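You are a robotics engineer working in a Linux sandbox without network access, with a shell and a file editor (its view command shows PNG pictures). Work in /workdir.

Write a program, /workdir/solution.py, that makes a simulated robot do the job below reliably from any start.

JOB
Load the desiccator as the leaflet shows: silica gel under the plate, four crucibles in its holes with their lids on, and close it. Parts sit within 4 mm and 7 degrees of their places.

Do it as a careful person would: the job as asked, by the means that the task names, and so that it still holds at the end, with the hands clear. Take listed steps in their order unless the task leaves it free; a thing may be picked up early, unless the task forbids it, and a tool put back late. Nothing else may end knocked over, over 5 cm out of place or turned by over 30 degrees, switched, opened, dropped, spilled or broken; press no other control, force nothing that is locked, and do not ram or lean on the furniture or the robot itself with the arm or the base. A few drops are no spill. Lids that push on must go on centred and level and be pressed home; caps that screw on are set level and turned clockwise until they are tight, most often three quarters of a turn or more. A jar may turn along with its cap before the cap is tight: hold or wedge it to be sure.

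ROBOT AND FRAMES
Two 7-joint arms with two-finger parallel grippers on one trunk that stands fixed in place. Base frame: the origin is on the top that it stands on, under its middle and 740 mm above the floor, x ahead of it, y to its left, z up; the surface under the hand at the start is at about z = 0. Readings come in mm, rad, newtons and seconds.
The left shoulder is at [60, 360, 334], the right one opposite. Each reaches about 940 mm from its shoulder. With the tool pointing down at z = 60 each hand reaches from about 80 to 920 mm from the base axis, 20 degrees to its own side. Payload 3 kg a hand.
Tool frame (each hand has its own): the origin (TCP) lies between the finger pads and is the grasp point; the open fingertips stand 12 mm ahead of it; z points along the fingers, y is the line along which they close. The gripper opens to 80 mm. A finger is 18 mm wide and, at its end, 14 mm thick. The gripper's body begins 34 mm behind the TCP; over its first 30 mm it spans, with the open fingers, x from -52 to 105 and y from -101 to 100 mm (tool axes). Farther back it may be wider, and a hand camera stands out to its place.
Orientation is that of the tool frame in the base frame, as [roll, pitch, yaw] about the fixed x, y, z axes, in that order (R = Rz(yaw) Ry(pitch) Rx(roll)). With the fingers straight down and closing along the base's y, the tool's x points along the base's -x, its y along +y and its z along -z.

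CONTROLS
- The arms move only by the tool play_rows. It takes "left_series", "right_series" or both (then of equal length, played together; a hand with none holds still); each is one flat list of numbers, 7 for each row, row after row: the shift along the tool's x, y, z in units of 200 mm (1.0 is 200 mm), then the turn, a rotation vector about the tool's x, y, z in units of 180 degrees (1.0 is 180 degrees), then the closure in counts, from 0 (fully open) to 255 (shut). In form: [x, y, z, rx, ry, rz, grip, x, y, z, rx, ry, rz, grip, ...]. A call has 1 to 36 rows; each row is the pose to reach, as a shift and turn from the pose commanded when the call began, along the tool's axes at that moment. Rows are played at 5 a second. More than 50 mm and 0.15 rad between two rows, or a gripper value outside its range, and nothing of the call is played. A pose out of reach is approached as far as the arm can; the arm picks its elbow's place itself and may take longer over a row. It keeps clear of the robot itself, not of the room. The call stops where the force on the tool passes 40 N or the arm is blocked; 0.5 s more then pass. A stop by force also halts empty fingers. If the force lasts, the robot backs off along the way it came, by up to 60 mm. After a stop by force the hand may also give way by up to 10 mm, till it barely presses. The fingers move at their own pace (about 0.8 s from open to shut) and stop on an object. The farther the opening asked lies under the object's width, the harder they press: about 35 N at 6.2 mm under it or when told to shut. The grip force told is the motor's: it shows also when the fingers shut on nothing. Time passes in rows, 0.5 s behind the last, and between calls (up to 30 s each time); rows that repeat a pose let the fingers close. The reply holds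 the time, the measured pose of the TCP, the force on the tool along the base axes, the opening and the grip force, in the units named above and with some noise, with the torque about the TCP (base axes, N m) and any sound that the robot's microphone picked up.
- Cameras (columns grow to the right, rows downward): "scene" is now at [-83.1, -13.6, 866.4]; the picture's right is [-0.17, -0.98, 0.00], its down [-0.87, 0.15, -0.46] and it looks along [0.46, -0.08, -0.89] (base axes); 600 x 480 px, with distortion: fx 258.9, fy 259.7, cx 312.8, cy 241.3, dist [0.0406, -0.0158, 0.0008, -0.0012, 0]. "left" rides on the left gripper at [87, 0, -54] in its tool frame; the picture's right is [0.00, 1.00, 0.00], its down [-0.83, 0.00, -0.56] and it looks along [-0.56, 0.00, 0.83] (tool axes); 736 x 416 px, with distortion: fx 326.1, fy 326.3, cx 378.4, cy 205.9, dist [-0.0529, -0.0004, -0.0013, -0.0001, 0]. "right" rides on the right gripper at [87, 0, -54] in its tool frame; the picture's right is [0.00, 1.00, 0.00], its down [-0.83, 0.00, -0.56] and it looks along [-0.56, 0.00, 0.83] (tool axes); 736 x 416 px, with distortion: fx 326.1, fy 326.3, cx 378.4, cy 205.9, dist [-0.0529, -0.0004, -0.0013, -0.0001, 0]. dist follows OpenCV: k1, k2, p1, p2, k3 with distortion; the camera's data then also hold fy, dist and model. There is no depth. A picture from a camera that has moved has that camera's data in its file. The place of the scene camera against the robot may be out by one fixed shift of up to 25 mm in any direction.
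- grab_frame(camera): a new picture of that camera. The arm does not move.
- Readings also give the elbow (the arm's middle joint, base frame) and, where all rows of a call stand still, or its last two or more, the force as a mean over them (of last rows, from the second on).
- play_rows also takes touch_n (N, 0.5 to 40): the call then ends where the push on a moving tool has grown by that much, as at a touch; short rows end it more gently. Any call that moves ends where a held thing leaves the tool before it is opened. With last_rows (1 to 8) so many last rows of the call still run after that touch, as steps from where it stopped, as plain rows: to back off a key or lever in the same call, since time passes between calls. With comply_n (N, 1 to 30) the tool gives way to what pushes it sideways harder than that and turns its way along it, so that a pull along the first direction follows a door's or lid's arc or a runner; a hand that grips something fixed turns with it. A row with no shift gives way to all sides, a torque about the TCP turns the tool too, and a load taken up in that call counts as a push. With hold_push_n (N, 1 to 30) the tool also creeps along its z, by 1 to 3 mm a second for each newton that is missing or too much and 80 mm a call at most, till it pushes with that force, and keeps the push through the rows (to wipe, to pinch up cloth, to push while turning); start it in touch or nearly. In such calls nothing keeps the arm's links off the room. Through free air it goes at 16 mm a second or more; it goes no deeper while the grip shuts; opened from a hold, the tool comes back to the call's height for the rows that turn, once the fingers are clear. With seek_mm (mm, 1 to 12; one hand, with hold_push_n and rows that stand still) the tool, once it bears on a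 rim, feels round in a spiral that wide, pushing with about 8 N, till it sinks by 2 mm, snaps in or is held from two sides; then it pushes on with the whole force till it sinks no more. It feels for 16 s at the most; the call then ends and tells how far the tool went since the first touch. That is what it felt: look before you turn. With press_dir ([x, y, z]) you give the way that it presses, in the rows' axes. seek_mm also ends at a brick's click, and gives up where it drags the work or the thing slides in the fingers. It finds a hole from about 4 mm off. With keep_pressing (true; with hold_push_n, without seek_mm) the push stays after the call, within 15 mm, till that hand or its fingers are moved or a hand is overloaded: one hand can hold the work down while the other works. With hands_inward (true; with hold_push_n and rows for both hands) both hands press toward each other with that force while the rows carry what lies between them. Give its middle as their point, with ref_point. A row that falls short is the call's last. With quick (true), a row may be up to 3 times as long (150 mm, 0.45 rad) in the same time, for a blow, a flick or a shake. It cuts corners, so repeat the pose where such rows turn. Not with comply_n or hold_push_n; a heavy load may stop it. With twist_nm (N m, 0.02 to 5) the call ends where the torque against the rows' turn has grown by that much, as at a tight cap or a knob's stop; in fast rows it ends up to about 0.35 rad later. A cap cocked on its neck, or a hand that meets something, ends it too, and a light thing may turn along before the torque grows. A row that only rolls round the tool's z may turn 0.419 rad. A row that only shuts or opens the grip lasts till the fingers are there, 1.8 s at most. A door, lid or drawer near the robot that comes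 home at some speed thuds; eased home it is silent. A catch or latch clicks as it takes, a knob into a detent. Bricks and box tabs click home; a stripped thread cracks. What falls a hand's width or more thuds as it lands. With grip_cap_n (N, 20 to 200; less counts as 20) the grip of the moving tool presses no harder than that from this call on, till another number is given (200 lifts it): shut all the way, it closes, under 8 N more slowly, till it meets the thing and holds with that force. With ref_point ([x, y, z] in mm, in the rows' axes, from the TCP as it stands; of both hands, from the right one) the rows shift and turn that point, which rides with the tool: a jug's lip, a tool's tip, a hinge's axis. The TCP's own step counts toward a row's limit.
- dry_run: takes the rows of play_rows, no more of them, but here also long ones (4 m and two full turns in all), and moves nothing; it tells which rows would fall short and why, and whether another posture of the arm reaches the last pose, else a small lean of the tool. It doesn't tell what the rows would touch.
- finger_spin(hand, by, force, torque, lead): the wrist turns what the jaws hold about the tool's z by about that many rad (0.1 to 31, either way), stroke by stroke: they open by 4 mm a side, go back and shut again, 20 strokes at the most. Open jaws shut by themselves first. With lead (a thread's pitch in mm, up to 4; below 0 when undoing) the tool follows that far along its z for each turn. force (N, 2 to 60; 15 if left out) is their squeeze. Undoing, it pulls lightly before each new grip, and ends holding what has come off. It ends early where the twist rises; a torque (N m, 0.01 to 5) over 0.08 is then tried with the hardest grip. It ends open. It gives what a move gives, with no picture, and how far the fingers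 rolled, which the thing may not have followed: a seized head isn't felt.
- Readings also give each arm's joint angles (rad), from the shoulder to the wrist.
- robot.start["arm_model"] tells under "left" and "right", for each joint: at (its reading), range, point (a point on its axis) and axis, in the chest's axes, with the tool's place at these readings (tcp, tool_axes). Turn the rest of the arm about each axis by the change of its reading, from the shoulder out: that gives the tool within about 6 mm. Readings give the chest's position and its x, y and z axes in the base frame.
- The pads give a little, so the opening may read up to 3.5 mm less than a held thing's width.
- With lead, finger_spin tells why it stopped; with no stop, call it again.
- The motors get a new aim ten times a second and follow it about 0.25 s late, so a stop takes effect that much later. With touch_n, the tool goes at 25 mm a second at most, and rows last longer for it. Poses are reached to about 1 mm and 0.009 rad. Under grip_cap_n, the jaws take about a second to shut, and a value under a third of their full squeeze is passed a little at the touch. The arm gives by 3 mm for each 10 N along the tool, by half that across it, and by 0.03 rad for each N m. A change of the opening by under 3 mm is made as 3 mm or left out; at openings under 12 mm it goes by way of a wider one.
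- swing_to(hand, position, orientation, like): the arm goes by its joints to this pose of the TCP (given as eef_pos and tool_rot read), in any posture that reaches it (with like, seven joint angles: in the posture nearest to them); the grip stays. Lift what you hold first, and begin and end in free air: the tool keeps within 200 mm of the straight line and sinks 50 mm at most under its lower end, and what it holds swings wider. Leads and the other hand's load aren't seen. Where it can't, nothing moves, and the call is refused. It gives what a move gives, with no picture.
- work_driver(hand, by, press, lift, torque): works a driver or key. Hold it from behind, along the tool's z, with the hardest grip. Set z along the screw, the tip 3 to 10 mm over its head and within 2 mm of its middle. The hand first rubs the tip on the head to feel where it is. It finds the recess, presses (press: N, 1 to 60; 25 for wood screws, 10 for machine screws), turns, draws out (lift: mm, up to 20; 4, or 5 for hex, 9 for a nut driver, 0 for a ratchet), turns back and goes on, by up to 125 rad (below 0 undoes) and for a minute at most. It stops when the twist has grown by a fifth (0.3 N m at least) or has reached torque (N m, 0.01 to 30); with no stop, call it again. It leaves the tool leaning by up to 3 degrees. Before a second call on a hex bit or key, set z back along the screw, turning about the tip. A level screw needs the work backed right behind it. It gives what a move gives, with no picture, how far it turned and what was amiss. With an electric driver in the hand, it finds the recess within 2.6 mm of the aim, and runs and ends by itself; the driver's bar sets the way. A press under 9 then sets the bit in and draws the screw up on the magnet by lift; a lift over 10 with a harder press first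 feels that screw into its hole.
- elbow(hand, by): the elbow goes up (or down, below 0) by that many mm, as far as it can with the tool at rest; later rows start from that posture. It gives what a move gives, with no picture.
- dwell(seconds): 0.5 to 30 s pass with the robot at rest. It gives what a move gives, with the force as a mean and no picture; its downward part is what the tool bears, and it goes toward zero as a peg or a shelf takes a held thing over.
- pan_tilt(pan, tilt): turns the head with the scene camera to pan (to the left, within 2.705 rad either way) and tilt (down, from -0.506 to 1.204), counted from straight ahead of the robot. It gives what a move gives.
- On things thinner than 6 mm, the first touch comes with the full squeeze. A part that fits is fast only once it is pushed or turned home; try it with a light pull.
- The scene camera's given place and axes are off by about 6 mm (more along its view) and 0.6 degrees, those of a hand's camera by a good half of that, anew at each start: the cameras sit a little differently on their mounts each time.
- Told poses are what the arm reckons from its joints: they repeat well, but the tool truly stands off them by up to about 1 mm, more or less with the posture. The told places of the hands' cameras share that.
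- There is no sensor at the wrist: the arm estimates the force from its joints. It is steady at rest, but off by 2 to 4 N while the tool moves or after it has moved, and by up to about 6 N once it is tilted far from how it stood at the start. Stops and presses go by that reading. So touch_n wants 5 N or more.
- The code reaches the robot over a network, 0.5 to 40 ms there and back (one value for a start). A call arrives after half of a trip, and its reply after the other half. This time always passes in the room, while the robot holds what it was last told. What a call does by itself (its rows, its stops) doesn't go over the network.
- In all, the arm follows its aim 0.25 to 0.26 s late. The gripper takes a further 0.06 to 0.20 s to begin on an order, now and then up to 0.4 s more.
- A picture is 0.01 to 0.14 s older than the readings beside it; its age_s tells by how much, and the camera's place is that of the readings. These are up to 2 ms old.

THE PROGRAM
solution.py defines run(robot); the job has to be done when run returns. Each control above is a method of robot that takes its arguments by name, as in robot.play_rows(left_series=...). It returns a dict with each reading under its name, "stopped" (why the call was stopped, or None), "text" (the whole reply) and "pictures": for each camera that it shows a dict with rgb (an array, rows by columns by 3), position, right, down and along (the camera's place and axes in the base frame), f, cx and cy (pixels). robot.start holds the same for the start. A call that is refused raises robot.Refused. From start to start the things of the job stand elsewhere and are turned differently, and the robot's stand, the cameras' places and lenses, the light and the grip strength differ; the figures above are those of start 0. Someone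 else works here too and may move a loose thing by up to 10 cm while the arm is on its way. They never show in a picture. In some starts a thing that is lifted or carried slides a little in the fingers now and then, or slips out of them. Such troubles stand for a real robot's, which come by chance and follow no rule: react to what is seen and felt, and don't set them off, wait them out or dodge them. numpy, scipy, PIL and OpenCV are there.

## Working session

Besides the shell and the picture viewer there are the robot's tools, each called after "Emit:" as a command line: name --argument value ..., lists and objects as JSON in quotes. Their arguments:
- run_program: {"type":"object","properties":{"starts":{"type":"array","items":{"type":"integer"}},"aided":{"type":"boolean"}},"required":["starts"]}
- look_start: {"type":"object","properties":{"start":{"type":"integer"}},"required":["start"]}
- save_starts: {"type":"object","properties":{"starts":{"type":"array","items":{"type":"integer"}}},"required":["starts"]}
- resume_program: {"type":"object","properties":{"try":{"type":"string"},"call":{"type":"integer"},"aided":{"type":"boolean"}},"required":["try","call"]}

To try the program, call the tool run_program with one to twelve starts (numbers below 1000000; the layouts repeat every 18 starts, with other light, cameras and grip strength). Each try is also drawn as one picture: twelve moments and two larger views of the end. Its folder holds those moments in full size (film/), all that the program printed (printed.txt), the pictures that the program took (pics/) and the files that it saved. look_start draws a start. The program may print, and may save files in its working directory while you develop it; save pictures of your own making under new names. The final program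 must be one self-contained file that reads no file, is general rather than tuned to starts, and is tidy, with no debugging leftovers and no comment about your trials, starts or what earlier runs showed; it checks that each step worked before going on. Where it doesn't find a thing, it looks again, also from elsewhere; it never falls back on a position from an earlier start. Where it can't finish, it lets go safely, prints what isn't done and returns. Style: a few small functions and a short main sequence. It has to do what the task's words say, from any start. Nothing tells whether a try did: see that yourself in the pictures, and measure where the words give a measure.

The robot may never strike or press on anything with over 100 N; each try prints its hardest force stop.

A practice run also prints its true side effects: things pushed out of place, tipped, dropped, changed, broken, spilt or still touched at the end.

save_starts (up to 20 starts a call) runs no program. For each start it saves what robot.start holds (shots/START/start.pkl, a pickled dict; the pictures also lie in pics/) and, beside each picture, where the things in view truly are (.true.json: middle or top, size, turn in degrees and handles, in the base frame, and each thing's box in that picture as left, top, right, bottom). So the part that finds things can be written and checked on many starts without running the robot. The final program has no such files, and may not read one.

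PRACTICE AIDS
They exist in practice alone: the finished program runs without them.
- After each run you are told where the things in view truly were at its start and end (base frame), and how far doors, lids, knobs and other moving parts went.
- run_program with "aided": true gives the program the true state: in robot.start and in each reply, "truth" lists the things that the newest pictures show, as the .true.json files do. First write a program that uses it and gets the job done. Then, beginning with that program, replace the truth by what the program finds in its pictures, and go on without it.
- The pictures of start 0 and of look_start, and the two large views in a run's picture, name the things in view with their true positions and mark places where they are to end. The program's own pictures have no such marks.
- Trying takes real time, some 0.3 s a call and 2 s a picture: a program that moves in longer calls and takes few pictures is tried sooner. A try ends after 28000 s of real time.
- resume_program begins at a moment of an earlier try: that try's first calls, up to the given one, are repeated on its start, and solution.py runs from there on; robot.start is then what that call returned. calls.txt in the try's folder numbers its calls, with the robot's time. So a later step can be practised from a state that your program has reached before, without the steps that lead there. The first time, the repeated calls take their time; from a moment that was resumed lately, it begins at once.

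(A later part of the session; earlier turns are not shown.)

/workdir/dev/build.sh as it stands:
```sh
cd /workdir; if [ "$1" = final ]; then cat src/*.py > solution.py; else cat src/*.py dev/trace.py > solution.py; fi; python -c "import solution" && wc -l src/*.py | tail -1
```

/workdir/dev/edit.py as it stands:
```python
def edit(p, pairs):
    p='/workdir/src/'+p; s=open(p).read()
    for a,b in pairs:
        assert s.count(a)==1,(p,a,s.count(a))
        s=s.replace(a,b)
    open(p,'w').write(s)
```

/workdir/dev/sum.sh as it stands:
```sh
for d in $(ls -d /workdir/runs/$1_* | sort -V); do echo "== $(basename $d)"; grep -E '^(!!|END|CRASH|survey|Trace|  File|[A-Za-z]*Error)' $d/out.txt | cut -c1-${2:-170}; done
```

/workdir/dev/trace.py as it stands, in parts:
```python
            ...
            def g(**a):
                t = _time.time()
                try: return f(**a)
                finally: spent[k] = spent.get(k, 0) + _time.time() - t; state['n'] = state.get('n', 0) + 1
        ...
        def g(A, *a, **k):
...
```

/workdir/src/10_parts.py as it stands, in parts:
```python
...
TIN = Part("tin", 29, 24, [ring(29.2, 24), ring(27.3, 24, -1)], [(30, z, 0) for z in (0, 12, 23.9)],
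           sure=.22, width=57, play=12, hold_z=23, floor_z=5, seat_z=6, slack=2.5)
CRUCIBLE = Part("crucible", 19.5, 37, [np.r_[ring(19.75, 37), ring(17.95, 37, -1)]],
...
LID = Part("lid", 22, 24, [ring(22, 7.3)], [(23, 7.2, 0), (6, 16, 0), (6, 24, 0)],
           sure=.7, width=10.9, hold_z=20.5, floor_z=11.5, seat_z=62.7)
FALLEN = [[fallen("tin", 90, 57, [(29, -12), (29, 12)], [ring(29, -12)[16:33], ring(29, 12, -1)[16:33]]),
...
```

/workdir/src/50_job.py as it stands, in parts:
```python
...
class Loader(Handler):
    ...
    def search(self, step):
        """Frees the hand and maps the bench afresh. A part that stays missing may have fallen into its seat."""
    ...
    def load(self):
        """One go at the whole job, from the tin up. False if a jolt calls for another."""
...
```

```bash
cd /workdir && for s in 300 318 321 322; do echo == $s; grep -A3 -E 'lean -5|!! [^R]' runs/045_start$s/out.txt | cut -c1-170; done; python dev/judge.py 045
```

```text
== 300
!! Setback a part slipped out of the fingers fetch/pick:plate/call [487.4  23.1 112.3] t113 pic 17 call 82
survey t144 12 pic 23 call 111  []
pick plate [488.4  24.2   0. ] l lean -0 w17.3 t171
   lower plate dz 0.5  held [ 0.2 -0.4 47. ] [0.1 0.1] (array([ 0.5, -0. , -0.5]), 0)
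--
pick lid [  86.5 -475.6    0. ] r lean -56 w10.7 t450
   lower lid dz 0.5  held [-15.   -0.1  21.4] [46.5 -0.1] (array([ 1.3, -2.1,  0.9]), 0)
pick lid [399.6   2.3   0. ] l lean -0 w10.9 t479
   lower lid dz 0.2  held [-0.5 -0.5 23.6] [2.4 0.6] (array([ 0.7, -0.8, -0.1]), 1)
== 318
!! made room lid [  87.1 -473.9    0. ]
pick lid [  87.9 -474.7    0. ] r lean -56 w10.7 t402
   lower lid dz 1.6  held [-16.6  -0.3  19.9] [47.7 -0.6] (array([ 0.8,  1.3, -0.8]), 0)
pick lid [400.2  -1.2   0. ] l lean -0 w10.7 t432
   lower lid dz 0.5  held [-0.1  0.6 24.1] [ 2. -0.] (array([ 0.2, -0.3,  0.6]), 0)
== 321
!! no sits 0 tin [1.8 4.6 0. ] tilt 0 true [2. 4.] 0 pic 19
pick crucible [599.1 167.2   0. ] l lean 0 w38.8 t166
   lower crucible dz 1.6  held [-0.   0.2 34.5] [-0.5  0.2] (array([ 1.3, -0.7, -0.6]), 0)
   lower crucible dz 0.9  held [-0.9 -0.2 34.3] [0.3 0.5] (array([-0.2, -0.2, -0.4]), 1)
!! centred [-0.1 -0.9  6. ]
   sits 0 tin [-0.1 -0.9  0. ] tilt 0 true [ 0. -1.] 0 pic 25
pick plate [378.   54.7   0. ] l lean 0 w17.9 t210
   lower plate dz 0.2  held [ 1.5  0.5 42. ] [-0.3  0.1] (array([ 0.2,  0.3, -0.5]), 0)
--
pick lid [ 167.4 -427.1    0. ] r lean -56 w10.3 t523
   lower lid dz 0.8  held [-16.7  -0.6  20. ] [47.4  0.4] (array([ 0.4, -0.2,  0.2]), 0)
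pick lid [399.4   0.4   0. ] l lean -0 w10.6 t551
   lower lid dz -0.3  held [-0.6  0.5 24.2] [ 2.1 -0.1] (array([0.1, 1.1, 0.4]), 0)
== 322
!! close_in plate [477.9 215.1   0. ] None pic 17
pick plate [478.1 215.6   0. ] l lean 0 w17.5 t129
   lower plate dz 0.3  held [ 0.   0.9 43.3] [-0.4 -0.1] (array([0.2, 0.4, 0.1]), 0)
   sits 1 plate [-0.1  0.1  0. ] tilt 0 true [0. 0.] 0 pic 21
tin 4 mm [1.  1.3 1.4] deg [0. 0. 0.]
plate 4 mm [1. 1. 1.] deg [0. 0. 0.]
cover 4 mm [1.2 1.4 1.4] deg [0. 0. 0.]
cr 4 mm [0.9 1.1 1.2] deg [1.  1.7 2. ]
lid 4 mm [1.2 2.2 2.5] deg [1.  1.7 2. ]
```

```bash
cd /workdir && bash dev/build.sh && rm -rf old/src_ctx7b && cp -r src old/src_ctx7b
```

```text
 1217 total
```

Emit:
run_program --starts '[311,312,313,314,315,316,317,328,329,332,336,339]' --aided true

```text
start 311: the program ran to its end; ended at 449 s after 329 calls; force stops 0; side effects: none; picture: runs/046_start311/film.png
truly, at the start (base frame, mm): glass desiccator middle [349.0, -54.0, 46.0], turned 83.0 degrees; silica gel tin middle [177.0, 140.0, 12.0], turned 71.0 degrees; porcelain plate middle [407.0, 196.0, 24.0], turned 85.0 degrees; crucible middle [206.0, 232.0, 19.0], turned -29.0 degrees; crucible lid middle [521.0, 47.0, 12.0], turned -5.0 degrees; crucible middle [283.0, 132.0, 19.0], turned -6.0 degrees; crucible lid middle [136.0, 6.0, 12.0], turned -77.0 degrees; crucible middle [627.0, 264.0, 19.0], turned 28.0 degrees; crucible lid middle [419.0, -397.0, 12.0], turned -174.0 degrees; crucible middle [219.0, 306.0, 19.0], turned -19.0 degrees; crucible lid middle [126.0, -190.0, 12.0], turned -108.0 degrees; desiccator lid middle [455.0, -265.0, 38.0], turned 90.0 degrees; leaflet middle [690.0, -95.0, 133.0], turned -91.0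 degrees
truly, at the end (base frame, mm): glass desiccator middle [348.0, -54.0, 46.0], turned 84.0 degrees; porcelain plate middle [347.0, -55.0, 66.0], turned -1.0 degrees; crucible lid middle [380.0, -88.0, 75.0], turned 143.0 degrees; crucible middle [314.0, -21.0, 50.0], turned 157.0 degrees; crucible lid middle [314.0, -21.0, 75.0], turned -166.0 degrees; crucible middle [313.0, -88.0, 51.0], turned -95.0 degrees; crucible lid middle [311.0, -88.0, 75.0], turned 154.0 degrees; crucible lid middle [381.0, -23.0, 75.0], turned -168.0 degrees; desiccator lid middle [350.0, -54.0, 130.0], turned 90.0 degrees
The desiccator is loaded and closed.

start 312: the program ran to its end; ended at 557 s after 414 calls; force stops 0; side effects: none; picture: runs/046_start312/film.png
truly, at the start (base frame, mm): glass desiccator middle [350.0, -130.0, 46.0], turned 90.0 degrees; silica gel tin middle [514.0, -108.0, 12.0], turned -30.0 degrees; porcelain plate middle [432.0, 133.0, 24.0], turned 81.0 degrees; crucible middle [215.0, -81.0, 19.0], turned 39.0 degrees; crucible middle [649.0, 167.0, 19.0], turned -171.0 degrees; crucible lid middle [247.0, -524.0, 12.0], turned -32.0 degrees; crucible middle [377.0, 327.0, 19.0], turned 155.0 degrees; crucible lid middle [293.0, -290.0, 12.0], turned 158.0 degrees; crucible middle [209.0, 157.0, 19.0], turned -88.0 degrees; crucible lid middle [217.0, -275.0, 12.0], turned -142.0 degrees; desiccator lid middle [436.0, -451.0, 38.0], turned -178.0 degrees; leaflet middle [683.0, -142.0, 133.0], turned -91.0 degrees
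truly, at the end (base frame, mm): glass desiccator middle [350.0, -130.0, 46.0], turned 90.0 degrees; porcelain plate middle [350.0, -131.0, 66.0], turned 1.0 degrees; crucible lid middle [317.0, -165.0, 75.0], turned -53.0 degrees; crucible lid middle [317.0, -98.0, 75.0], turned -150.0 degrees; crucible middle [383.0, -98.0, 51.0], turned 96.0 degrees; crucible lid middle [383.0, -99.0, 75.0], turned -68.0 degrees; crucible lid middle [384.0, -164.0, 75.0], turned 173.0 degrees; desiccator lid middle [349.0, -129.0, 130.0], turned -163.0 degrees
The desiccator is loaded and closed.

start 313: the program ran to its end; ended at 425 s after 320 calls; force stops 0; side effects: none; picture: runs/046_start313/film.png
truly, at the start (base frame, mm): glass desiccator middle [414.0, -58.0, 46.0], turned 178.0 degrees; silica gel tin middle [525.0, 215.0, 12.0], turned 62.0 degrees; porcelain plate middle [327.0, 187.0, 24.0], turned 89.0 degrees; crucible middle [166.0, 167.0, 19.0], turned 84.0 degrees; crucible lid middle [205.0, 5.0, 12.0], turned -134.0 degrees; crucible middle [331.0, 441.0, 19.0], turned -135.0 degrees; crucible lid middle [488.0, -425.0, 12.0], turned -83.0 degrees; crucible middle [186.0, 234.0, 19.0], turned -137.0 degrees; crucible lid middle [210.0, -213.0, 12.0], turned -157.0 degrees; crucible middle [436.0, 384.0, 19.0], turned -79.0 degrees; crucible lid middle [276.0, -332.0, 12.0], turned -149.0 degrees; desiccator lid middle [426.0, -263.0, 38.0], turned 90.0 degrees; leaflet middle [704.0, -33.0, 133.0], turned -96.0 degrees
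truly, at the end (base frame, mm): glass desiccator middle [414.0, -58.0, 46.0], turned 178.0 degrees; porcelain plate middle [415.0, -60.0, 66.0], turned 0.0 degrees; crucible lid middle [447.0, -28.0, 75.0], turned -46.0 degrees; crucible lid middle [384.0, -29.0, 74.0], turned 158.0 degrees; crucible lid middle [448.0, -93.0, 75.0], turned -145.0 degrees; crucible lid middle [382.0, -93.0, 75.0], turned -98.0 degrees; desiccator lid middle [415.0, -59.0, 130.0], turned 90.0 degrees
The desiccator is loaded and closed.

start 314: the program ran to its end; ended at 489 s after 355 calls; force stops 0; side effects: none; picture: runs/046_start314/film.png
truly, at the start (base frame, mm): glass desiccator middle [251.0, -141.0, 46.0], turned -88.0 degrees; silica gel tin middle [181.0, 46.0, 12.0], turned -49.0 degrees; porcelain plate middle [449.0, 113.0, 24.0], turned 178.0 degrees; crucible middle [398.0, -16.0, 19.0], turned 137.0 degrees; crucible lid middle [521.0, -129.0, 12.0], turned -2.0 degrees; crucible middle [611.0, 198.0, 19.0], turned -92.0 degrees; crucible lid middle [423.0, -145.0, 12.0], turned 131.0 degrees; crucible middle [223.0, 174.0, 19.0], turned 64.0 degrees; crucible lid middle [269.0, -374.0, 12.0], turned -91.0 degrees; crucible middle [313.0, 256.0, 19.0], turned 126.0 degrees; crucible lid middle [175.0, -294.0, 12.0], turned 39.0 degrees; desiccator lid middle [441.0, -363.0, 38.0], turned 93.0 degrees; leaflet middle [684.0, -88.0, 133.0], turned -93.0 degrees
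truly, at the end (base frame, mm): glass desiccator middle [268.0, -104.0, 46.0], turned -89.0 degrees; porcelain plate middle [268.0, -104.0, 66.0], turned 91.0 degrees; crucible lid middle [301.0, -136.0, 75.0], turned 104.0 degrees; crucible lid middle [234.0, -71.0, 75.0], turned -109.0 degrees; crucible middle [300.0, -70.0, 51.0], turned -53.0 degrees; crucible lid middle [300.0, -72.0, 75.0], turned 165.0 degrees; crucible lid middle [235.0, -136.0, 75.0], turned -140.0 degrees; desiccator lid middle [267.0, -104.0, 130.0], turned 92.0 degrees
The desiccator is loaded and closed.

start 315: the program ran to its end; ended at 553 s after 407 calls; force stops 0; side effects: none; picture: runs/046_start315/film.png
truly, at the start (base frame, mm): glass desiccator middle [410.0, -64.0, 46.0], turned -178.0 degrees; silica gel tin middle [92.0, -98.0, 12.0], turned -2.0 degrees; porcelain plate middle [435.0, 136.0, 24.0], turned 85.0 degrees; crucible middle [115.0, 27.0, 19.0], turned -165.0 degrees; crucible lid middle [206.0, -116.0, 12.0], turned -39.0 degrees; crucible middle [448.0, 281.0, 19.0], turned 83.0 degrees; crucible lid middle [258.0, -416.0, 12.0], turned -120.0 degrees; crucible middle [330.0, 289.0, 19.0], turned -154.0 degrees; crucible lid middle [393.0, -505.0, 12.0], turned 92.0 degrees; crucible middle [119.0, 118.0, 19.0], turned -112.0 degrees; crucible lid middle [82.0, -182.0, 12.0], turned -170.0 degrees; desiccator lid middle [409.0, -352.0, 38.0], turned 82.0 degrees; leaflet middle [674.0, -25.0, 133.0], turned -89.0 degrees; bottle cap middle [875.0, -542.0, 197.0], turned -102.0 degrees; reagent bottle middle [875.0, -542.0, 139.0], turned -102.0 degrees; bottle cap middle [884.0, -647.0, 227.0], turned -80.0 degrees
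truly, at the end (base frame, mm): glass desiccator middle [410.0, -64.0, 46.0], turned -178.0 degrees; porcelain plate middle [411.0, -66.0, 66.0], turned -1.0 degrees; crucible lid middle [443.0, -100.0, 75.0], turned -55.0 degrees; crucible lid middle [378.0, -97.0, 75.0], turned -119.0 degrees; crucible middle [444.0, -33.0, 50.0], turned -98.0 degrees; crucible lid middle [378.0, -32.0, 75.0], turned -44.0 degrees; crucible lid middle [444.0, -33.0, 75.0], turned 113.0 degrees; desiccator lid middle [410.0, -64.0, 130.0], turned -173.0 degrees
The desiccator is loaded and closed.

start 316: the program ran to its end; ended at 474 s after 356 calls; force stops 0; side effects: none; picture: runs/046_start316/film.png
truly, at the start (base frame, mm): glass desiccator middle [341.0, -103.0, 46.0], turned 96.0 degrees; silica gel tin middle [197.0, 65.0, 12.0], turned -82.0 degrees; porcelain plate middle [396.0, 129.0, 24.0], turned -1.0 degrees; crucible middle [522.0, 141.0, 19.0], turned -49.0 degrees; crucible lid middle [128.0, -173.0, 12.0], turned 152.0 degrees; crucible middle [140.0, 184.0, 19.0], turned -60.0 degrees; crucible lid middle [204.0, -301.0, 12.0], turned -83.0 degrees; crucible middle [257.0, 322.0, 19.0], turned -24.0 degrees; crucible lid middle [324.0, -561.0, 12.0], turned 25.0 degrees; crucible middle [369.0, 300.0, 19.0], turned 91.0 degrees; crucible lid middle [219.0, -507.0, 12.0], turned 172.0 degrees; desiccator lid middle [382.0, -362.0, 38.0], turned 111.0 degrees; leaflet middle [633.0, -199.0, 133.0], turned -85.0 degrees
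truly, at the end (base frame, mm): glass desiccator middle [341.0, -103.0, 46.0], turned 96.0 degrees; porcelain plate middle [340.0, -105.0, 66.0], turned -90.0 degrees; crucible middle [307.0, -138.0, 51.0], turned -169.0 degrees; crucible lid middle [374.0, -138.0, 75.0], turned 170.0 degrees; crucible lid middle [306.0, -140.0, 75.0], turned 24.0 degrees; crucible middle [307.0, -72.0, 50.0], turned 128.0 degrees; crucible lid middle [373.0, -73.0, 75.0], turned 36.0 degrees; crucible lid middle [308.0, -72.0, 75.0], turned 22.0 degrees; desiccator lid middle [341.0, -103.0, 130.0], turned 6.0 degrees
The desiccator is loaded and closed.

start 317: the program ran to its end; ended at 463 s after 342 calls; force stops 0; side effects: none; picture: runs/046_start317/film.png
truly, at the start (base frame, mm): glass desiccator middle [345.0, -96.0, 46.0], turned 83.0 degrees; silica gel tin middle [100.0, 142.0, 12.0], turned 41.0 degrees; porcelain plate middle [429.0, 123.0, 24.0], turned 95.0 degrees; crucible middle [543.0, -52.0, 19.0], turned -83.0 degrees; crucible lid middle [168.0, -150.0, 12.0], turned 164.0 degrees; crucible middle [361.0, 258.0, 19.0], turned -60.0 degrees; crucible lid middle [283.0, -314.0, 12.0], turned 126.0 degrees; crucible middle [524.0, 310.0, 19.0], turned -97.0 degrees; crucible middle [264.0, 74.0, 19.0], turned 102.0 degrees; crucible lid middle [208.0, -356.0, 12.0], turned 104.0 degrees; desiccator lid middle [455.0, -322.0, 38.0], turned 90.0 degrees; leaflet middle [702.0, -81.0, 133.0], turned -91.0 degrees; bottle cap middle [925.0, -542.0, 197.0], turned -102.0 degrees
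truly, at the end (base frame, mm): glass desiccator middle [344.0, -95.0, 46.0], turned 84.0 degrees; porcelain plate middle [343.0, -93.0, 66.0], turned -1.0 degrees; crucible lid middle [375.0, -127.0, 75.0], turned -91.0 degrees; crucible lid middle [377.0, -61.0, 75.0], turned -37.0 degrees; crucible middle [310.0, -126.0, 51.0], turned 141.0 degrees; crucible lid middle [309.0, -127.0, 75.0], turned -80.0 degrees; crucible middle [310.0, -60.0, 51.0], turned 87.0 degrees; crucible lid middle [311.0, -60.0, 75.0], turned -122.0 degrees; desiccator lid middle [345.0, -96.0, 130.0], turned 90.0 degrees
The desiccator is loaded and closed.

start 328: the program ran to its end; ended at 446 s after 326 calls; force stops 0; side effects: none; picture: runs/046_start328/film.png
truly, at the start (base frame, mm): glass desiccator middle [350.0, -130.0, 46.0], turned 90.0 degrees; silica gel tin middle [510.0, -137.0, 12.0], turned -31.0 degrees; porcelain plate middle [460.0, 85.0, 24.0], turned 110.0 degrees; crucible middle [361.0, 233.0, 19.0], turned -39.0 degrees; crucible lid middle [173.0, -216.0, 12.0], turned -91.0 degrees; crucible middle [185.0, 29.0, 19.0], turned 40.0 degrees; crucible lid middle [232.0, -337.0, 12.0], turned -156.0 degrees; crucible middle [194.0, -81.0, 19.0], turned 78.0 degrees; crucible middle [636.0, 210.0, 19.0], turned -154.0 degrees; crucible lid middle [389.0, -551.0, 12.0], turned 137.0 degrees; desiccator lid middle [421.0, -378.0, 38.0], turned 100.0 degrees; leaflet middle [692.0, -165.0, 133.0], turned -83.0 degrees
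truly, at the end (base frame, mm): glass desiccator middle [350.0, -130.0, 46.0], turned 90.0 degrees; porcelain plate middle [350.0, -132.0, 66.0], turned 1.0 degrees; crucible lid middle [383.0, -165.0, 75.0], turned 148.0 degrees; crucible middle [383.0, -98.0, 50.0], turned 98.0 degrees; crucible lid middle [382.0, -99.0, 75.0], turned -141.0 degrees; crucible lid middle [317.0, -166.0, 75.0], turned 111.0 degrees; crucible lid middle [316.0, -100.0, 75.0], turned 49.0 degrees; desiccator lid middle [350.0, -130.0, 130.0], turned -139.0 degrees
The desiccator is loaded and closed.

start 329: the program ran to its end; ended at 445 s after 324 calls; force stops 0; side effects: none; picture: runs/046_start329/film.png
truly, at the start (base frame, mm): glass desiccator middle [349.0, -54.0, 46.0], turned 83.0 degrees; silica gel tin middle [177.0, 140.0, 12.0], turned 71.0 degrees; porcelain plate middle [407.0, 196.0, 24.0], turned 85.0 degrees; crucible middle [206.0, 232.0, 19.0], turned -29.0 degrees; crucible lid middle [521.0, 47.0, 12.0], turned -5.0 degrees; crucible middle [283.0, 132.0, 19.0], turned -6.0 degrees; crucible lid middle [136.0, 6.0, 12.0], turned -77.0 degrees; crucible middle [627.0, 264.0, 19.0], turned 28.0 degrees; crucible lid middle [419.0, -397.0, 12.0], turned -174.0 degrees; crucible middle [219.0, 306.0, 19.0], turned -19.0 degrees; crucible lid middle [126.0, -190.0, 12.0], turned -108.0 degrees; desiccator lid middle [455.0, -265.0, 38.0], turned 90.0 degrees; leaflet middle [690.0, -95.0, 133.0], turned -91.0 degrees
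truly, at the end (base frame, mm): glass desiccator middle [349.0, -55.0, 46.0], turned 84.0 degrees; porcelain plate middle [348.0, -56.0, 66.0], turned 1.0 degrees; crucible lid middle [381.0, -88.0, 75.0], turned 145.0 degrees; crucible middle [314.0, -23.0, 50.0], turned -22.0 degrees; crucible lid middle [314.0, -23.0, 75.0], turned -165.0 degrees; crucible middle [315.0, -89.0, 51.0], turned -104.0 degrees; crucible lid middle [314.0, -90.0, 75.0], turned 156.0 degrees; crucible lid middle [379.0, -23.0, 75.0], turned -170.0 degrees; desiccator lid middle [350.0, -54.0, 130.0], turned 90.0 degrees
The desiccator is loaded and closed.

start 332: the program ran to its end; ended at 547 s after 391 calls; force stops 0; side effects: none; picture: runs/046_start332/film.png
truly, at the start (base frame, mm): glass desiccator middle [251.0, -141.0, 46.0], turned -88.0 degrees; silica gel tin middle [182.0, 46.0, 12.0], turned -49.0 degrees; porcelain plate middle [449.0, 113.0, 24.0], turned 178.0 degrees; crucible middle [398.0, -16.0, 19.0], turned 137.0 degrees; crucible lid middle [521.0, -129.0, 12.0], turned -2.0 degrees; crucible middle [611.0, 198.0, 19.0], turned -92.0 degrees; crucible lid middle [423.0, -145.0, 12.0], turned 131.0 degrees; crucible middle [223.0, 174.0, 19.0], turned 64.0 degrees; crucible lid middle [269.0, -374.0, 12.0], turned -91.0 degrees; crucible middle [313.0, 256.0, 19.0], turned 126.0 degrees; crucible lid middle [175.0, -294.0, 12.0], turned 39.0 degrees; desiccator lid middle [441.0, -363.0, 38.0], turned 93.0 degrees; leaflet middle [684.0, -88.0, 133.0], turned -93.0 degrees
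truly, at the end (base frame, mm): glass desiccator middle [266.0, -101.0, 46.0], turned -89.0 degrees; porcelain plate middle [266.0, -103.0, 66.0], turned 90.0 degrees; crucible lid middle [300.0, -136.0, 75.0], turned 103.0 degrees; crucible lid middle [233.0, -72.0, 75.0], turned -108.0 degrees; crucible middle [299.0, -69.0, 51.0], turned 127.0 degrees; crucible lid middle [300.0, -70.0, 75.0], turned 162.0 degrees; crucible lid middle [235.0, -135.0, 75.0], turned -139.0 degrees; desiccator lid middle [266.0, -102.0, 130.0], turned 92.0 degrees
The desiccator is loaded and closed.

start 336: the program ran to its end; ended at 513 s after 368 calls; force stops 0; side effects: none; picture: runs/046_start336/film.png
truly, at the start (base frame, mm): glass desiccator middle [346.0, -177.0, 46.0], turned 89.0 degrees; silica gel tin middle [162.0, -122.0, 12.0], turned -89.0 degrees; porcelain plate middle [488.0, 23.0, 24.0], turned 90.0 degrees; crucible middle [213.0, 18.0, 19.0], turned 24.0 degrees; crucible middle [337.0, -26.0, 19.0], turned 45.0 degrees; crucible lid middle [471.0, -592.0, 12.0], turned 176.0 degrees; crucible middle [165.0, 214.0, 19.0], turned 67.0 degrees; crucible lid middle [315.0, -482.0, 12.0], turned -119.0 degrees; crucible middle [579.0, 146.0, 19.0], turned 171.0 degrees; crucible lid middle [226.0, -321.0, 12.0], turned 8.0 degrees; desiccator lid middle [457.0, -385.0, 38.0], turned 177.0 degrees; leaflet middle [713.0, -124.0, 133.0], turned -92.0 degrees
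truly, at the end (base frame, mm): glass desiccator middle [346.0, -177.0, 46.0], turned 89.0 degrees; porcelain plate middle [348.0, -178.0, 66.0], turned 0.0 degrees; crucible middle [381.0, -145.0, 50.0], turned 158.0 degrees; crucible lid middle [315.0, -211.0, 75.0], turned -57.0 degrees; crucible lid middle [380.0, -210.0, 75.0], turned 161.0 degrees; crucible lid middle [316.0, -146.0, 75.0], turned -39.0 degrees; crucible lid middle [381.0, -146.0, 75.0], turned 51.0 degrees; desiccator lid middle [346.0, -176.0, 130.0], turned 146.0 degrees
The desiccator is loaded and closed.

start 339: the program ran to its end; ended at 582 s after 424 calls; force stops 0; side effects: none; picture: runs/046_start339/film.png
truly, at the start (base frame, mm): glass desiccator middle [285.0, -141.0, 46.0], turned 91.0 degrees; silica gel tin middle [101.0, -50.0, 12.0], turned -52.0 degrees; porcelain plate middle [379.0, 54.0, 24.0], turned 93.0 degrees; crucible middle [251.0, 135.0, 19.0], turned -114.0 degrees; crucible lid middle [125.0, -148.0, 12.0], turned -136.0 degrees; crucible middle [600.0, 167.0, 19.0], turned 48.0 degrees; crucible lid middle [303.0, -547.0, 12.0], turned 118.0 degrees; crucible middle [338.0, 281.0, 19.0], turned -19.0 degrees; crucible lid middle [216.0, -335.0, 12.0], turned 97.0 degrees; crucible middle [132.0, 120.0, 19.0], turned 36.0 degrees; desiccator lid middle [391.0, -375.0, 38.0], turned 75.0 degrees; leaflet middle [644.0, -144.0, 133.0], turned -87.0 degrees
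truly, at the end (base frame, mm): glass desiccator middle [285.0, -142.0, 46.0], turned 91.0 degrees; porcelain plate middle [286.0, -144.0, 66.0], turned 0.0 degrees; crucible lid middle [319.0, -177.0, 75.0], turned 28.0 degrees; crucible lid middle [319.0, -112.0, 75.0], turned -50.0 degrees; crucible middle [319.0, -111.0, 50.0], turned 37.0 degrees; crucible lid middle [253.0, -111.0, 75.0], turned -156.0 degrees; crucible lid middle [253.0, -176.0, 75.0], turned -158.0 degrees; desiccator lid middle [285.0, -142.0, 130.0], turned 120.0 degrees
The desiccator is loaded and closed.
```

```bash
cd /workdir && bash dev/sum.sh 046 150 | grep -v 'Refused\|survey t6\|END placed 11'; python dev/judge.py 046
```

```text
== 046_start311
== 046_start312
!! no sits 0 tin [-10.2   5.3   0. ] tilt 0 true [-10.   6.] 0 pic 16
!! centred [0.3 0.5 6. ]
!! close_in crucible [377.9 327.4   0. ] None pic 32
!! close_in crucible [280.5 317.3   0. ] None pic 33
== 046_start313
!! close_in crucible [187.4 232.7   0. ] None pic 25
!! close_in crucible [ 94.6 195.3   0. ] None pic 26
!! BAD sits 8 lid [ 1.7 -1.7  0. ] tilt 0 true [ 3. -2.] 3 pic 53
!! BAD sits 8 lid [ 1.5 -1.8  0. ] tilt 0 true [ 3. -2.] 3 pic 60
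== 046_start314
!! slid lid [ 174.7 -294.4    0. ] [ 267.7 -104.6    0. ] (array([-0.3, -0.6,  0. ]), 0)
== 046_start315
!! no sits 4 crucible [-0.4  1.9  0.8] tilt 6 true [ 0.  -0.5] 6 pic 32
== 046_start316
!! close_in crucible [367.4 299.5   0. ] None pic 25
!! close_in crucible [289.9 287.1   0. ] None pic 26
== 046_start317
== 046_start328
== 046_start329
== 046_start332
!! slid lid [ 175.5 -294.9    0. ] [ 266.8 -101.5    0. ] (array([ 0.8, -0.5,  0. ]), 0)
!! no sits 0 tin [-3.5  3.8  0. ] tilt 0 true [-4.  4.] 0 pic 18
!! centred [-0.5  0.5  6. ]
== 046_start336
!! close_in plate [455.9  60.3   0. ] None pic 17
!! close_in plate [424.1  96.5   0. ] None pic 18
== 046_start339
!! close_in tin [155.8 -63.4   0. ] None pic 13
!! close_in tin [167.2 -66.1   0. ] None pic 14
046_start313 {'tin': '1.4/0(1)', 'plate': '2.2/0(1)', 'cover': '1.4/0(1)', 'cr': '0.8/3(4)', 'lid': '3.2/3(4)'}
046_start339 {'tin': '3.2/0(1)', 'plate': '2.2/0(1)', 'cover': '0.0/0(1)', 'cr': '1.5/1(4)', 'lid': '1.3/1(4)'}
tin 12 mm [1.  2.2 3.2] deg [0. 0. 0.]
plate 12 mm [2.1 2.2 2.2] deg [0. 0. 0.]
cover 12 mm [1.  1.4 2. ] deg [0. 0. 0.]
cr 12 mm [0.9 1.  1.5] deg [1. 2. 3.]
lid 12 mm [1.8 2.5 3.2] deg [1. 2. 3.]
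```

```bash
cd /workdir && cat > dev/judge2.py <<'E'
import pickle,glob,sys,numpy as np
W={}
for d in sorted(sum((glob.glob('/workdir/runs/%s_start*'%p) for p in sys.argv[1:]),[])):
    try: L=pickle.load(open(d+'/log.pkl','rb'))
    except Exception: continue
    if not L or 'cover' not in L[-1]['tag']: continue
    T=L[-1]['truth']; g=lambda n:[t for t in T if t['name']==n]
    if not g('glass desiccator') or not g('porcelain plate'): continue
    b=np.array(g('glass desiccator')[0]['centre'][:2]); a=np.radians(45+90*np.arange(4)); H=b+47*np.c_[np.cos(a),np.sin(a)]
    e=lambda t,P:min(np.linalg.norm(np.array(t['centre'][:2])-p) for p in P)
    C=[np.array(t['centre'][:2]) for t in g('crucible')]
    r={'tin':max([e(t,[b]) for t in g('silica gel tin')],default=0),'plate':e(g('porcelain plate')[0],[b]),'yaw':abs((g('porcelain plate')[0]['yaw']+45)%90-45),
       'cr/bowl':max(e(t,H) for t in g('crucible')),'lid/bowl':max(e(t,H) for t in g('crucible lid')),'lid/cr':max(e(t,C) for t in g('crucible lid')) if len(C)==4 else 0}
    for k,v in r.items(): W.setdefault(k,[]).append(v)
    if max(r['cr/bowl'],r['lid/bowl'],r['tin'])>3.7: print(d[14:],{k:round(float(v),1) for k,v in r.items()})
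for k,v in W.items(): print(k,len(v),np.round(np.percentile(v,[50,75,90,100]),1),'over 4:',int((np.array(v)>4).sum()))
E
python dev/judge2.py 034 042 044 045 046; ls start0/pics; python -c "
import json;d=json.load(open('/workdir/start0/pics/000_scene.json'));print({k:(v if k!='x' else 0) for k,v in d.items()})" | cut -c1-600
```

```text
034_start236 {'tin': 1.0, 'plate': 2.0, 'yaw': 0.0, 'cr/bowl': 2.2, 'lid/bowl': 4.2, 'lid/cr': 2.0}
034_start237 {'tin': 1.0, 'plate': 1.4, 'yaw': 0.0, 'cr/bowl': 2.2, 'lid/bowl': 3.9, 'lid/cr': 2.2}
034_start241 {'tin': 0.0, 'plate': 1.4, 'yaw': 3.0, 'cr/bowl': 3.6, 'lid/bowl': 4.3, 'lid/cr': 1.4}
034_start242 {'tin': 6.4, 'plate': 1.4, 'yaw': 10.0, 'cr/bowl': 9.3, 'lid/bowl': 10.7, 'lid/cr': 2.0}
034_start244 {'tin': 1.0, 'plate': 2.2, 'yaw': 0.0, 'cr/bowl': 2.2, 'lid/bowl': 3.9, 'lid/cr': 2.2}
034_start249 {'tin': 4.5, 'plate': 1.4, 'yaw': 12.0, 'cr/bowl': 11.4, 'lid/bowl': 12.3, 'lid/cr': 2.0}
042_start250 {'tin': 1.0, 'plate': 2.0, 'yaw': 5.0, 'cr/bowl': 5.9, 'lid/bowl': 6.8, 'lid/cr': 1.4}
042_start257 {'tin': 2.2, 'plate': 2.2, 'yaw': 2.0, 'cr/bowl': 4.4, 'lid/bowl': 5.3, 'lid/cr': 1.4}
044_start260 {'tin': 1.0, 'plate': 2.0, 'yaw': 1.0, 'cr/bowl': 3.0, 'lid/bowl': 4.6, 'lid/cr': 2.2}
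044_start301 {'tin': 1.0, 'plate': 2.0, 'yaw': 2.0, 'cr/bowl': 3.3, 'lid/bowl': 4.3, 'lid/cr': 1.0}
044_start307 {'tin': 1.0, 'plate': 2.2, 'yaw': 2.0, 'cr/bowl': 4.4, 'lid/bowl': 4.3, 'lid/cr': 2.0}
044_start308 {'tin': 2.2, 'plate': 2.0, 'yaw': 1.0, 'cr/bowl': 2.8, 'lid/bowl': 4.0, 'lid/cr': 2.2}
045_start322 {'tin': 1.0, 'plate': 1.0, 'yaw': 3.0, 'cr/bowl': 4.3, 'lid/bowl': 3.3, 'lid/cr': 1.4}
046_start311 {'tin': 2.2, 'plate': 1.4, 'yaw': 1.0, 'cr/bowl': 2.8, 'lid/bowl': 3.8, 'lid/cr': 2.0}
046_start313 {'tin': 1.4, 'plate': 2.2, 'yaw': 0.0, 'cr/bowl': 2.4, 'lid/bowl': 5.3, 'lid/cr': 3.6}
046_start316 {'tin': 2.0, 'plate': 2.2, 'yaw': 0.0, 'cr/bowl': 2.4, 'lid/bowl': 4.2, 'lid/cr': 2.2}
046_start332 {'tin': 1.0, 'plate': 2.0, 'yaw': 0.0, 'cr/bowl': 2.2, 'lid/bowl': 4.2, 'lid/cr': 2.2}
046_start336 {'tin': 1.0, 'plate': 2.2, 'yaw': 0.0, 'cr/bowl': 2.2, 'lid/bowl': 3.9, 'lid/cr': 2.2}
tin 51 [1.  2.  2.2 6.4] over 4: 2
plate 51 [2.  2.2 2.2 2.2] over 4: 0
yaw 51 [ 1.  1.  2. 12.] over 4: 3
cr/bowl 51 [ 2.4  2.8  4.3 11.4] over 4: 6
lid/bowl 51 [ 2.9  3.9  4.6 12.3] over 4: 12
lid/cr 51 [1.4 2.  2.2 3.6] over 4: 0
000_left.json
000_left.png
000_right.json
000_right.png
000_scene.json
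000_scene.png
{'position': [-83.1, -13.6, 866.4], 'right': [-0.174, -0.9847, 0.0], 'down': [-0.8728, 0.1542, -0.463], 'along': [0.4559, -0.0806, -0.8864], 'f': 258.9, 'cx': 312.8, 'cy': 241.3, 'fy': 259.7, 'dist': [0.0406, -0.0158, 0.0008, -0.0012, 0], 'model': 'radial', 'age_s': 0.044}
```

View /workdir/start0/pics/000_scene.png

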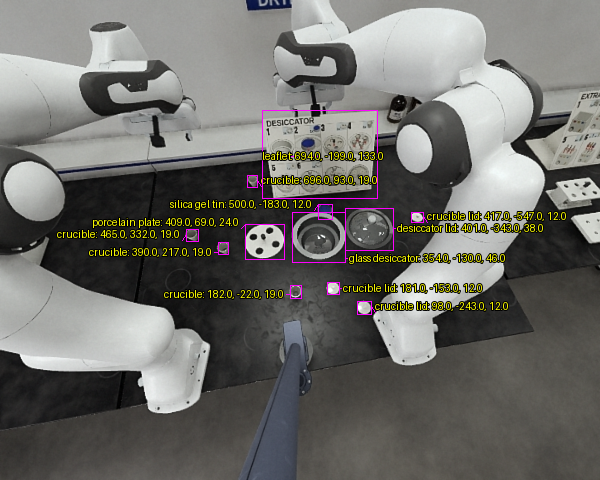

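```bash
cd /workdir && grep -B2 -A1 'BAD' runs/046_start313/out.txt | cut -c1-150; grep 'sits 0' runs/046_start339/out.txt; python - <<'E'
import glob,re,numpy as np
np.set_printoptions(precision=1,suppress=True)
D={}
for f in sum((glob.glob('runs/%s_start*/out.txt'%p) for p in ('028','030','034','042','044','045','046')),[]):
    for l in open(f):
        m=re.search(r'sits \d+ (\w+) \[([^\]]*)\] tilt (\d+) true \[([^\]]*)\] (\d+)',l)
        if m and '!! no' not in l:
            e=np.array(m.group(2).split(),float)[:2]; t=np.array(m.group(4).split(),float)
            D.setdefault(m.group(1),[]).append([np.hypot(*e),np.hypot(*t),np.hypot(*(e-t)),float(m.group(5))])
for k,v in D.items():
    v=np.array(v); print(k,len(v))
    for n,c in zip(('est','true','diff','tilt'),v.T): print('  ',n,np.percentile(c,[50,90,97,99,100]))
    print('   worst',v[np.argsort(-v[:,1])[:6]].tolist().__repr__()[:0],v[np.argsort(-v[:,1])[:6],:2].round(1).tolist())
E
python - <<'E'
import pickle,numpy as np
L=pickle.load(open('/workdir/runs/046_start339/log.pkl','rb')); last=None
for i,l in enumerate(L):
    g=lambda n:[t['centre'][:2] for t in l['truth'] if t['name']==n]
    s=(g('glass desiccator'),g('silica gel tin'),g('porcelain plate'))
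    if i>14 and all(s[:2]) and s!=last: print(i,l['tag'],s); last=s
E
```

```text
pick lid [ 488.3 -426.3    0. ] r lean -0 w10.7 t348
   lower lid dz 1.6 touch held [-0.2  0.3 22.7] [ 0.7 -1.3] (array([ 4. ,  0.3, -2.4]), 0)
!! BAD sits 8 lid [ 1.7 -1.7  0. ] tilt 0 true [ 3. -2.] 3 pic 53
pick lid [ 277.2 -332.1    0. ] l lean -0 w10.9 t381
   lower lid dz 0.0  held [-0.3  0.1 25.3] [ 2.  -0.8] (array([-0.7,  0.7,  0.8]), 0)
   sits 9 lid [0.7 0.3 0. ] tilt 0 true [1. 0.] 0 pic 57
!! BAD sits 8 lid [ 1.5 -1.8  0. ] tilt 0 true [ 3. -2.] 3 pic 60
pick cover [ 426.9 -263.8    0. ] l lean -0 w33.7 t411
   sits 0 tin [0.8 2.2 0. ] tilt 0 true [1. 2.] 0 pic 21
tin 76
   est [1.2 2.  2.3 2.5 2.6]
   true [1.2 2.2 2.2 3.  3.6]
   diff [0.6 0.9 1.1 1.1 1.1]
   tilt [0. 0. 0. 0. 0.]
   worst  [[2.6, 3.6], [1.9, 2.8], [1.4, 2.2], [1.7, 2.2], [1.7, 2.2], [2.3, 2.2]]
plate 77
   est [0.5 1.  1.3 1.4 1.6]
   true [1.  1.2 1.4 1.6 2.2]
   diff [0.5 0.9 1.1 1.2 1.2]
   tilt [0. 0. 0. 0. 0.]
   worst  [[1.6, 2.2], [0.7, 1.4], [1.2, 1.4], [1.1, 1.4], [0.6, 1.4], [0.5, 1.4]]
crucible 308
   est [0.3 0.7 1.1 1.2 1.4]
   true [0.5 0.9 1.1 1.2 1.3]
   diff [0.6 1.1 1.5 1.7 1.8]
   tilt [1. 2. 3. 4. 5.]
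   worst  [[0.1, 1.3], [0.1, 1.2], [0.2, 1.2], [0.4, 1.2], [0.1, 1.2], [0.1, 1.2]]
lid 306
   est [0.7 1.4 1.7 2.  2.5]
   true [1.  1.7 2.2 2.8 3.6]
   diff [0.6 1.2 1.5 1.7 1.8]
   tilt [1. 1. 2. 3. 4.]
   worst  [[2.4, 3.6], [2.3, 3.6], [2.5, 3.2], [1.2, 2.8], [1.9, 2.2], [1.5, 2.2]]
cover 74
   est [0.6 1.2 1.8 2.5 2.7]
   true [1.  1.4 2.2 9.3 9.5]
   diff [ 0.7  1.5  1.6  9.6 11.1]
   tilt [0. 0. 0. 0. 0.]
   worst  [[0.4, 9.5], [2.7, 9.2], [0.7, 2.2], [1.6, 2.2], [2.4, 2.0], [0.5, 2.0]]
15 fetch/pick:tin/close_in:tin ([[285.0, -141.0]], [[167.0, -66.0]], [[379.0, 54.0]])
17 fetch/set_aside ([[285.0, -141.0]], [[480.0, 201.0]], [[379.0, 54.0]])
18 fetch/pick:tin/close_in:tin ([[285.0, -141.0]], [[479.0, 200.0]], [[379.0, 54.0]])
20 put_in/look_in ([[285.0, -141.0]], [[286.0, -142.0]], [[379.0, 54.0]])
21 sits:tin/look_in ([[285.0, -141.0]], [[286.0, -139.0]], [[379.0, 54.0]])
24 put_in/look_in ([[285.0, -141.0]], [[286.0, -139.0]], [[286.0, -141.0]])
29 sits:crucible/look_in ([[285.0, -141.0]], [[286.0, -139.0]], [[286.0, -142.0]])
33 sits:crucible/look_in ([[285.0, -141.0]], [[286.0, -139.0]], [[285.0, -143.0]])
37 sits:crucible/look_in ([[285.0, -141.0]], [[286.0, -139.0]], [[286.0, -143.0]])
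44 sits:crucible/look_in ([[285.0, -142.0]], [[286.0, -139.0]], [[286.0, -144.0]])
```

```bash
cd /workdir && python - <<'E'
import sys; sys.path.insert(0,'dev')
from edit import edit
edit('10_parts.py',[("floor_z=5, seat_z=6, slack=2.5)","floor_z=5, seat_z=6, slack=2.2)"),("floor_z=11.5, seat_z=62.7)","floor_z=11.5, seat_z=62.7, slack=2.1)")])
E
bash dev/build.sh final; rm -rf old/src_ctx7c; cp -r src old/src_ctx7c; awk 'length>120' solution.py | wc -l; python -m pyflakes solution.py 2>&1 | head; grep -nE 'truth|open\(|pickle|print\(|start[0-9]|TODO|debug' solution.py; tail -15 solution.py; md5sum solution.py
```

```text
 1217 total
0
python3.13: No module named pyflakes
1213:        print("The desiccator is loaded and closed.")
1216:        print(f"Stopped: {why}. Not in place: {', '.join(left)}.")
                self.withdraw()
                self.park()


def run(robot):
    loader = Loader(robot)
    try:
        loader.get_ready()
        if not any(loader.load() for _ in range(3)):
            raise Setback("the desiccator does not stay put")
        print("The desiccator is loaded and closed.")
    except (Setback, robot.Refused) as why:
        left = [part.kind for step, part in enumerate(STEPS) if step not in loader.placed]
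        print(f"Stopped: {why}. Not in place: {', '.join(left)}.")
    loader.stand_down()
91eb0bdfe9dd4d059df8dd4ec2c025d7  solution.py
```

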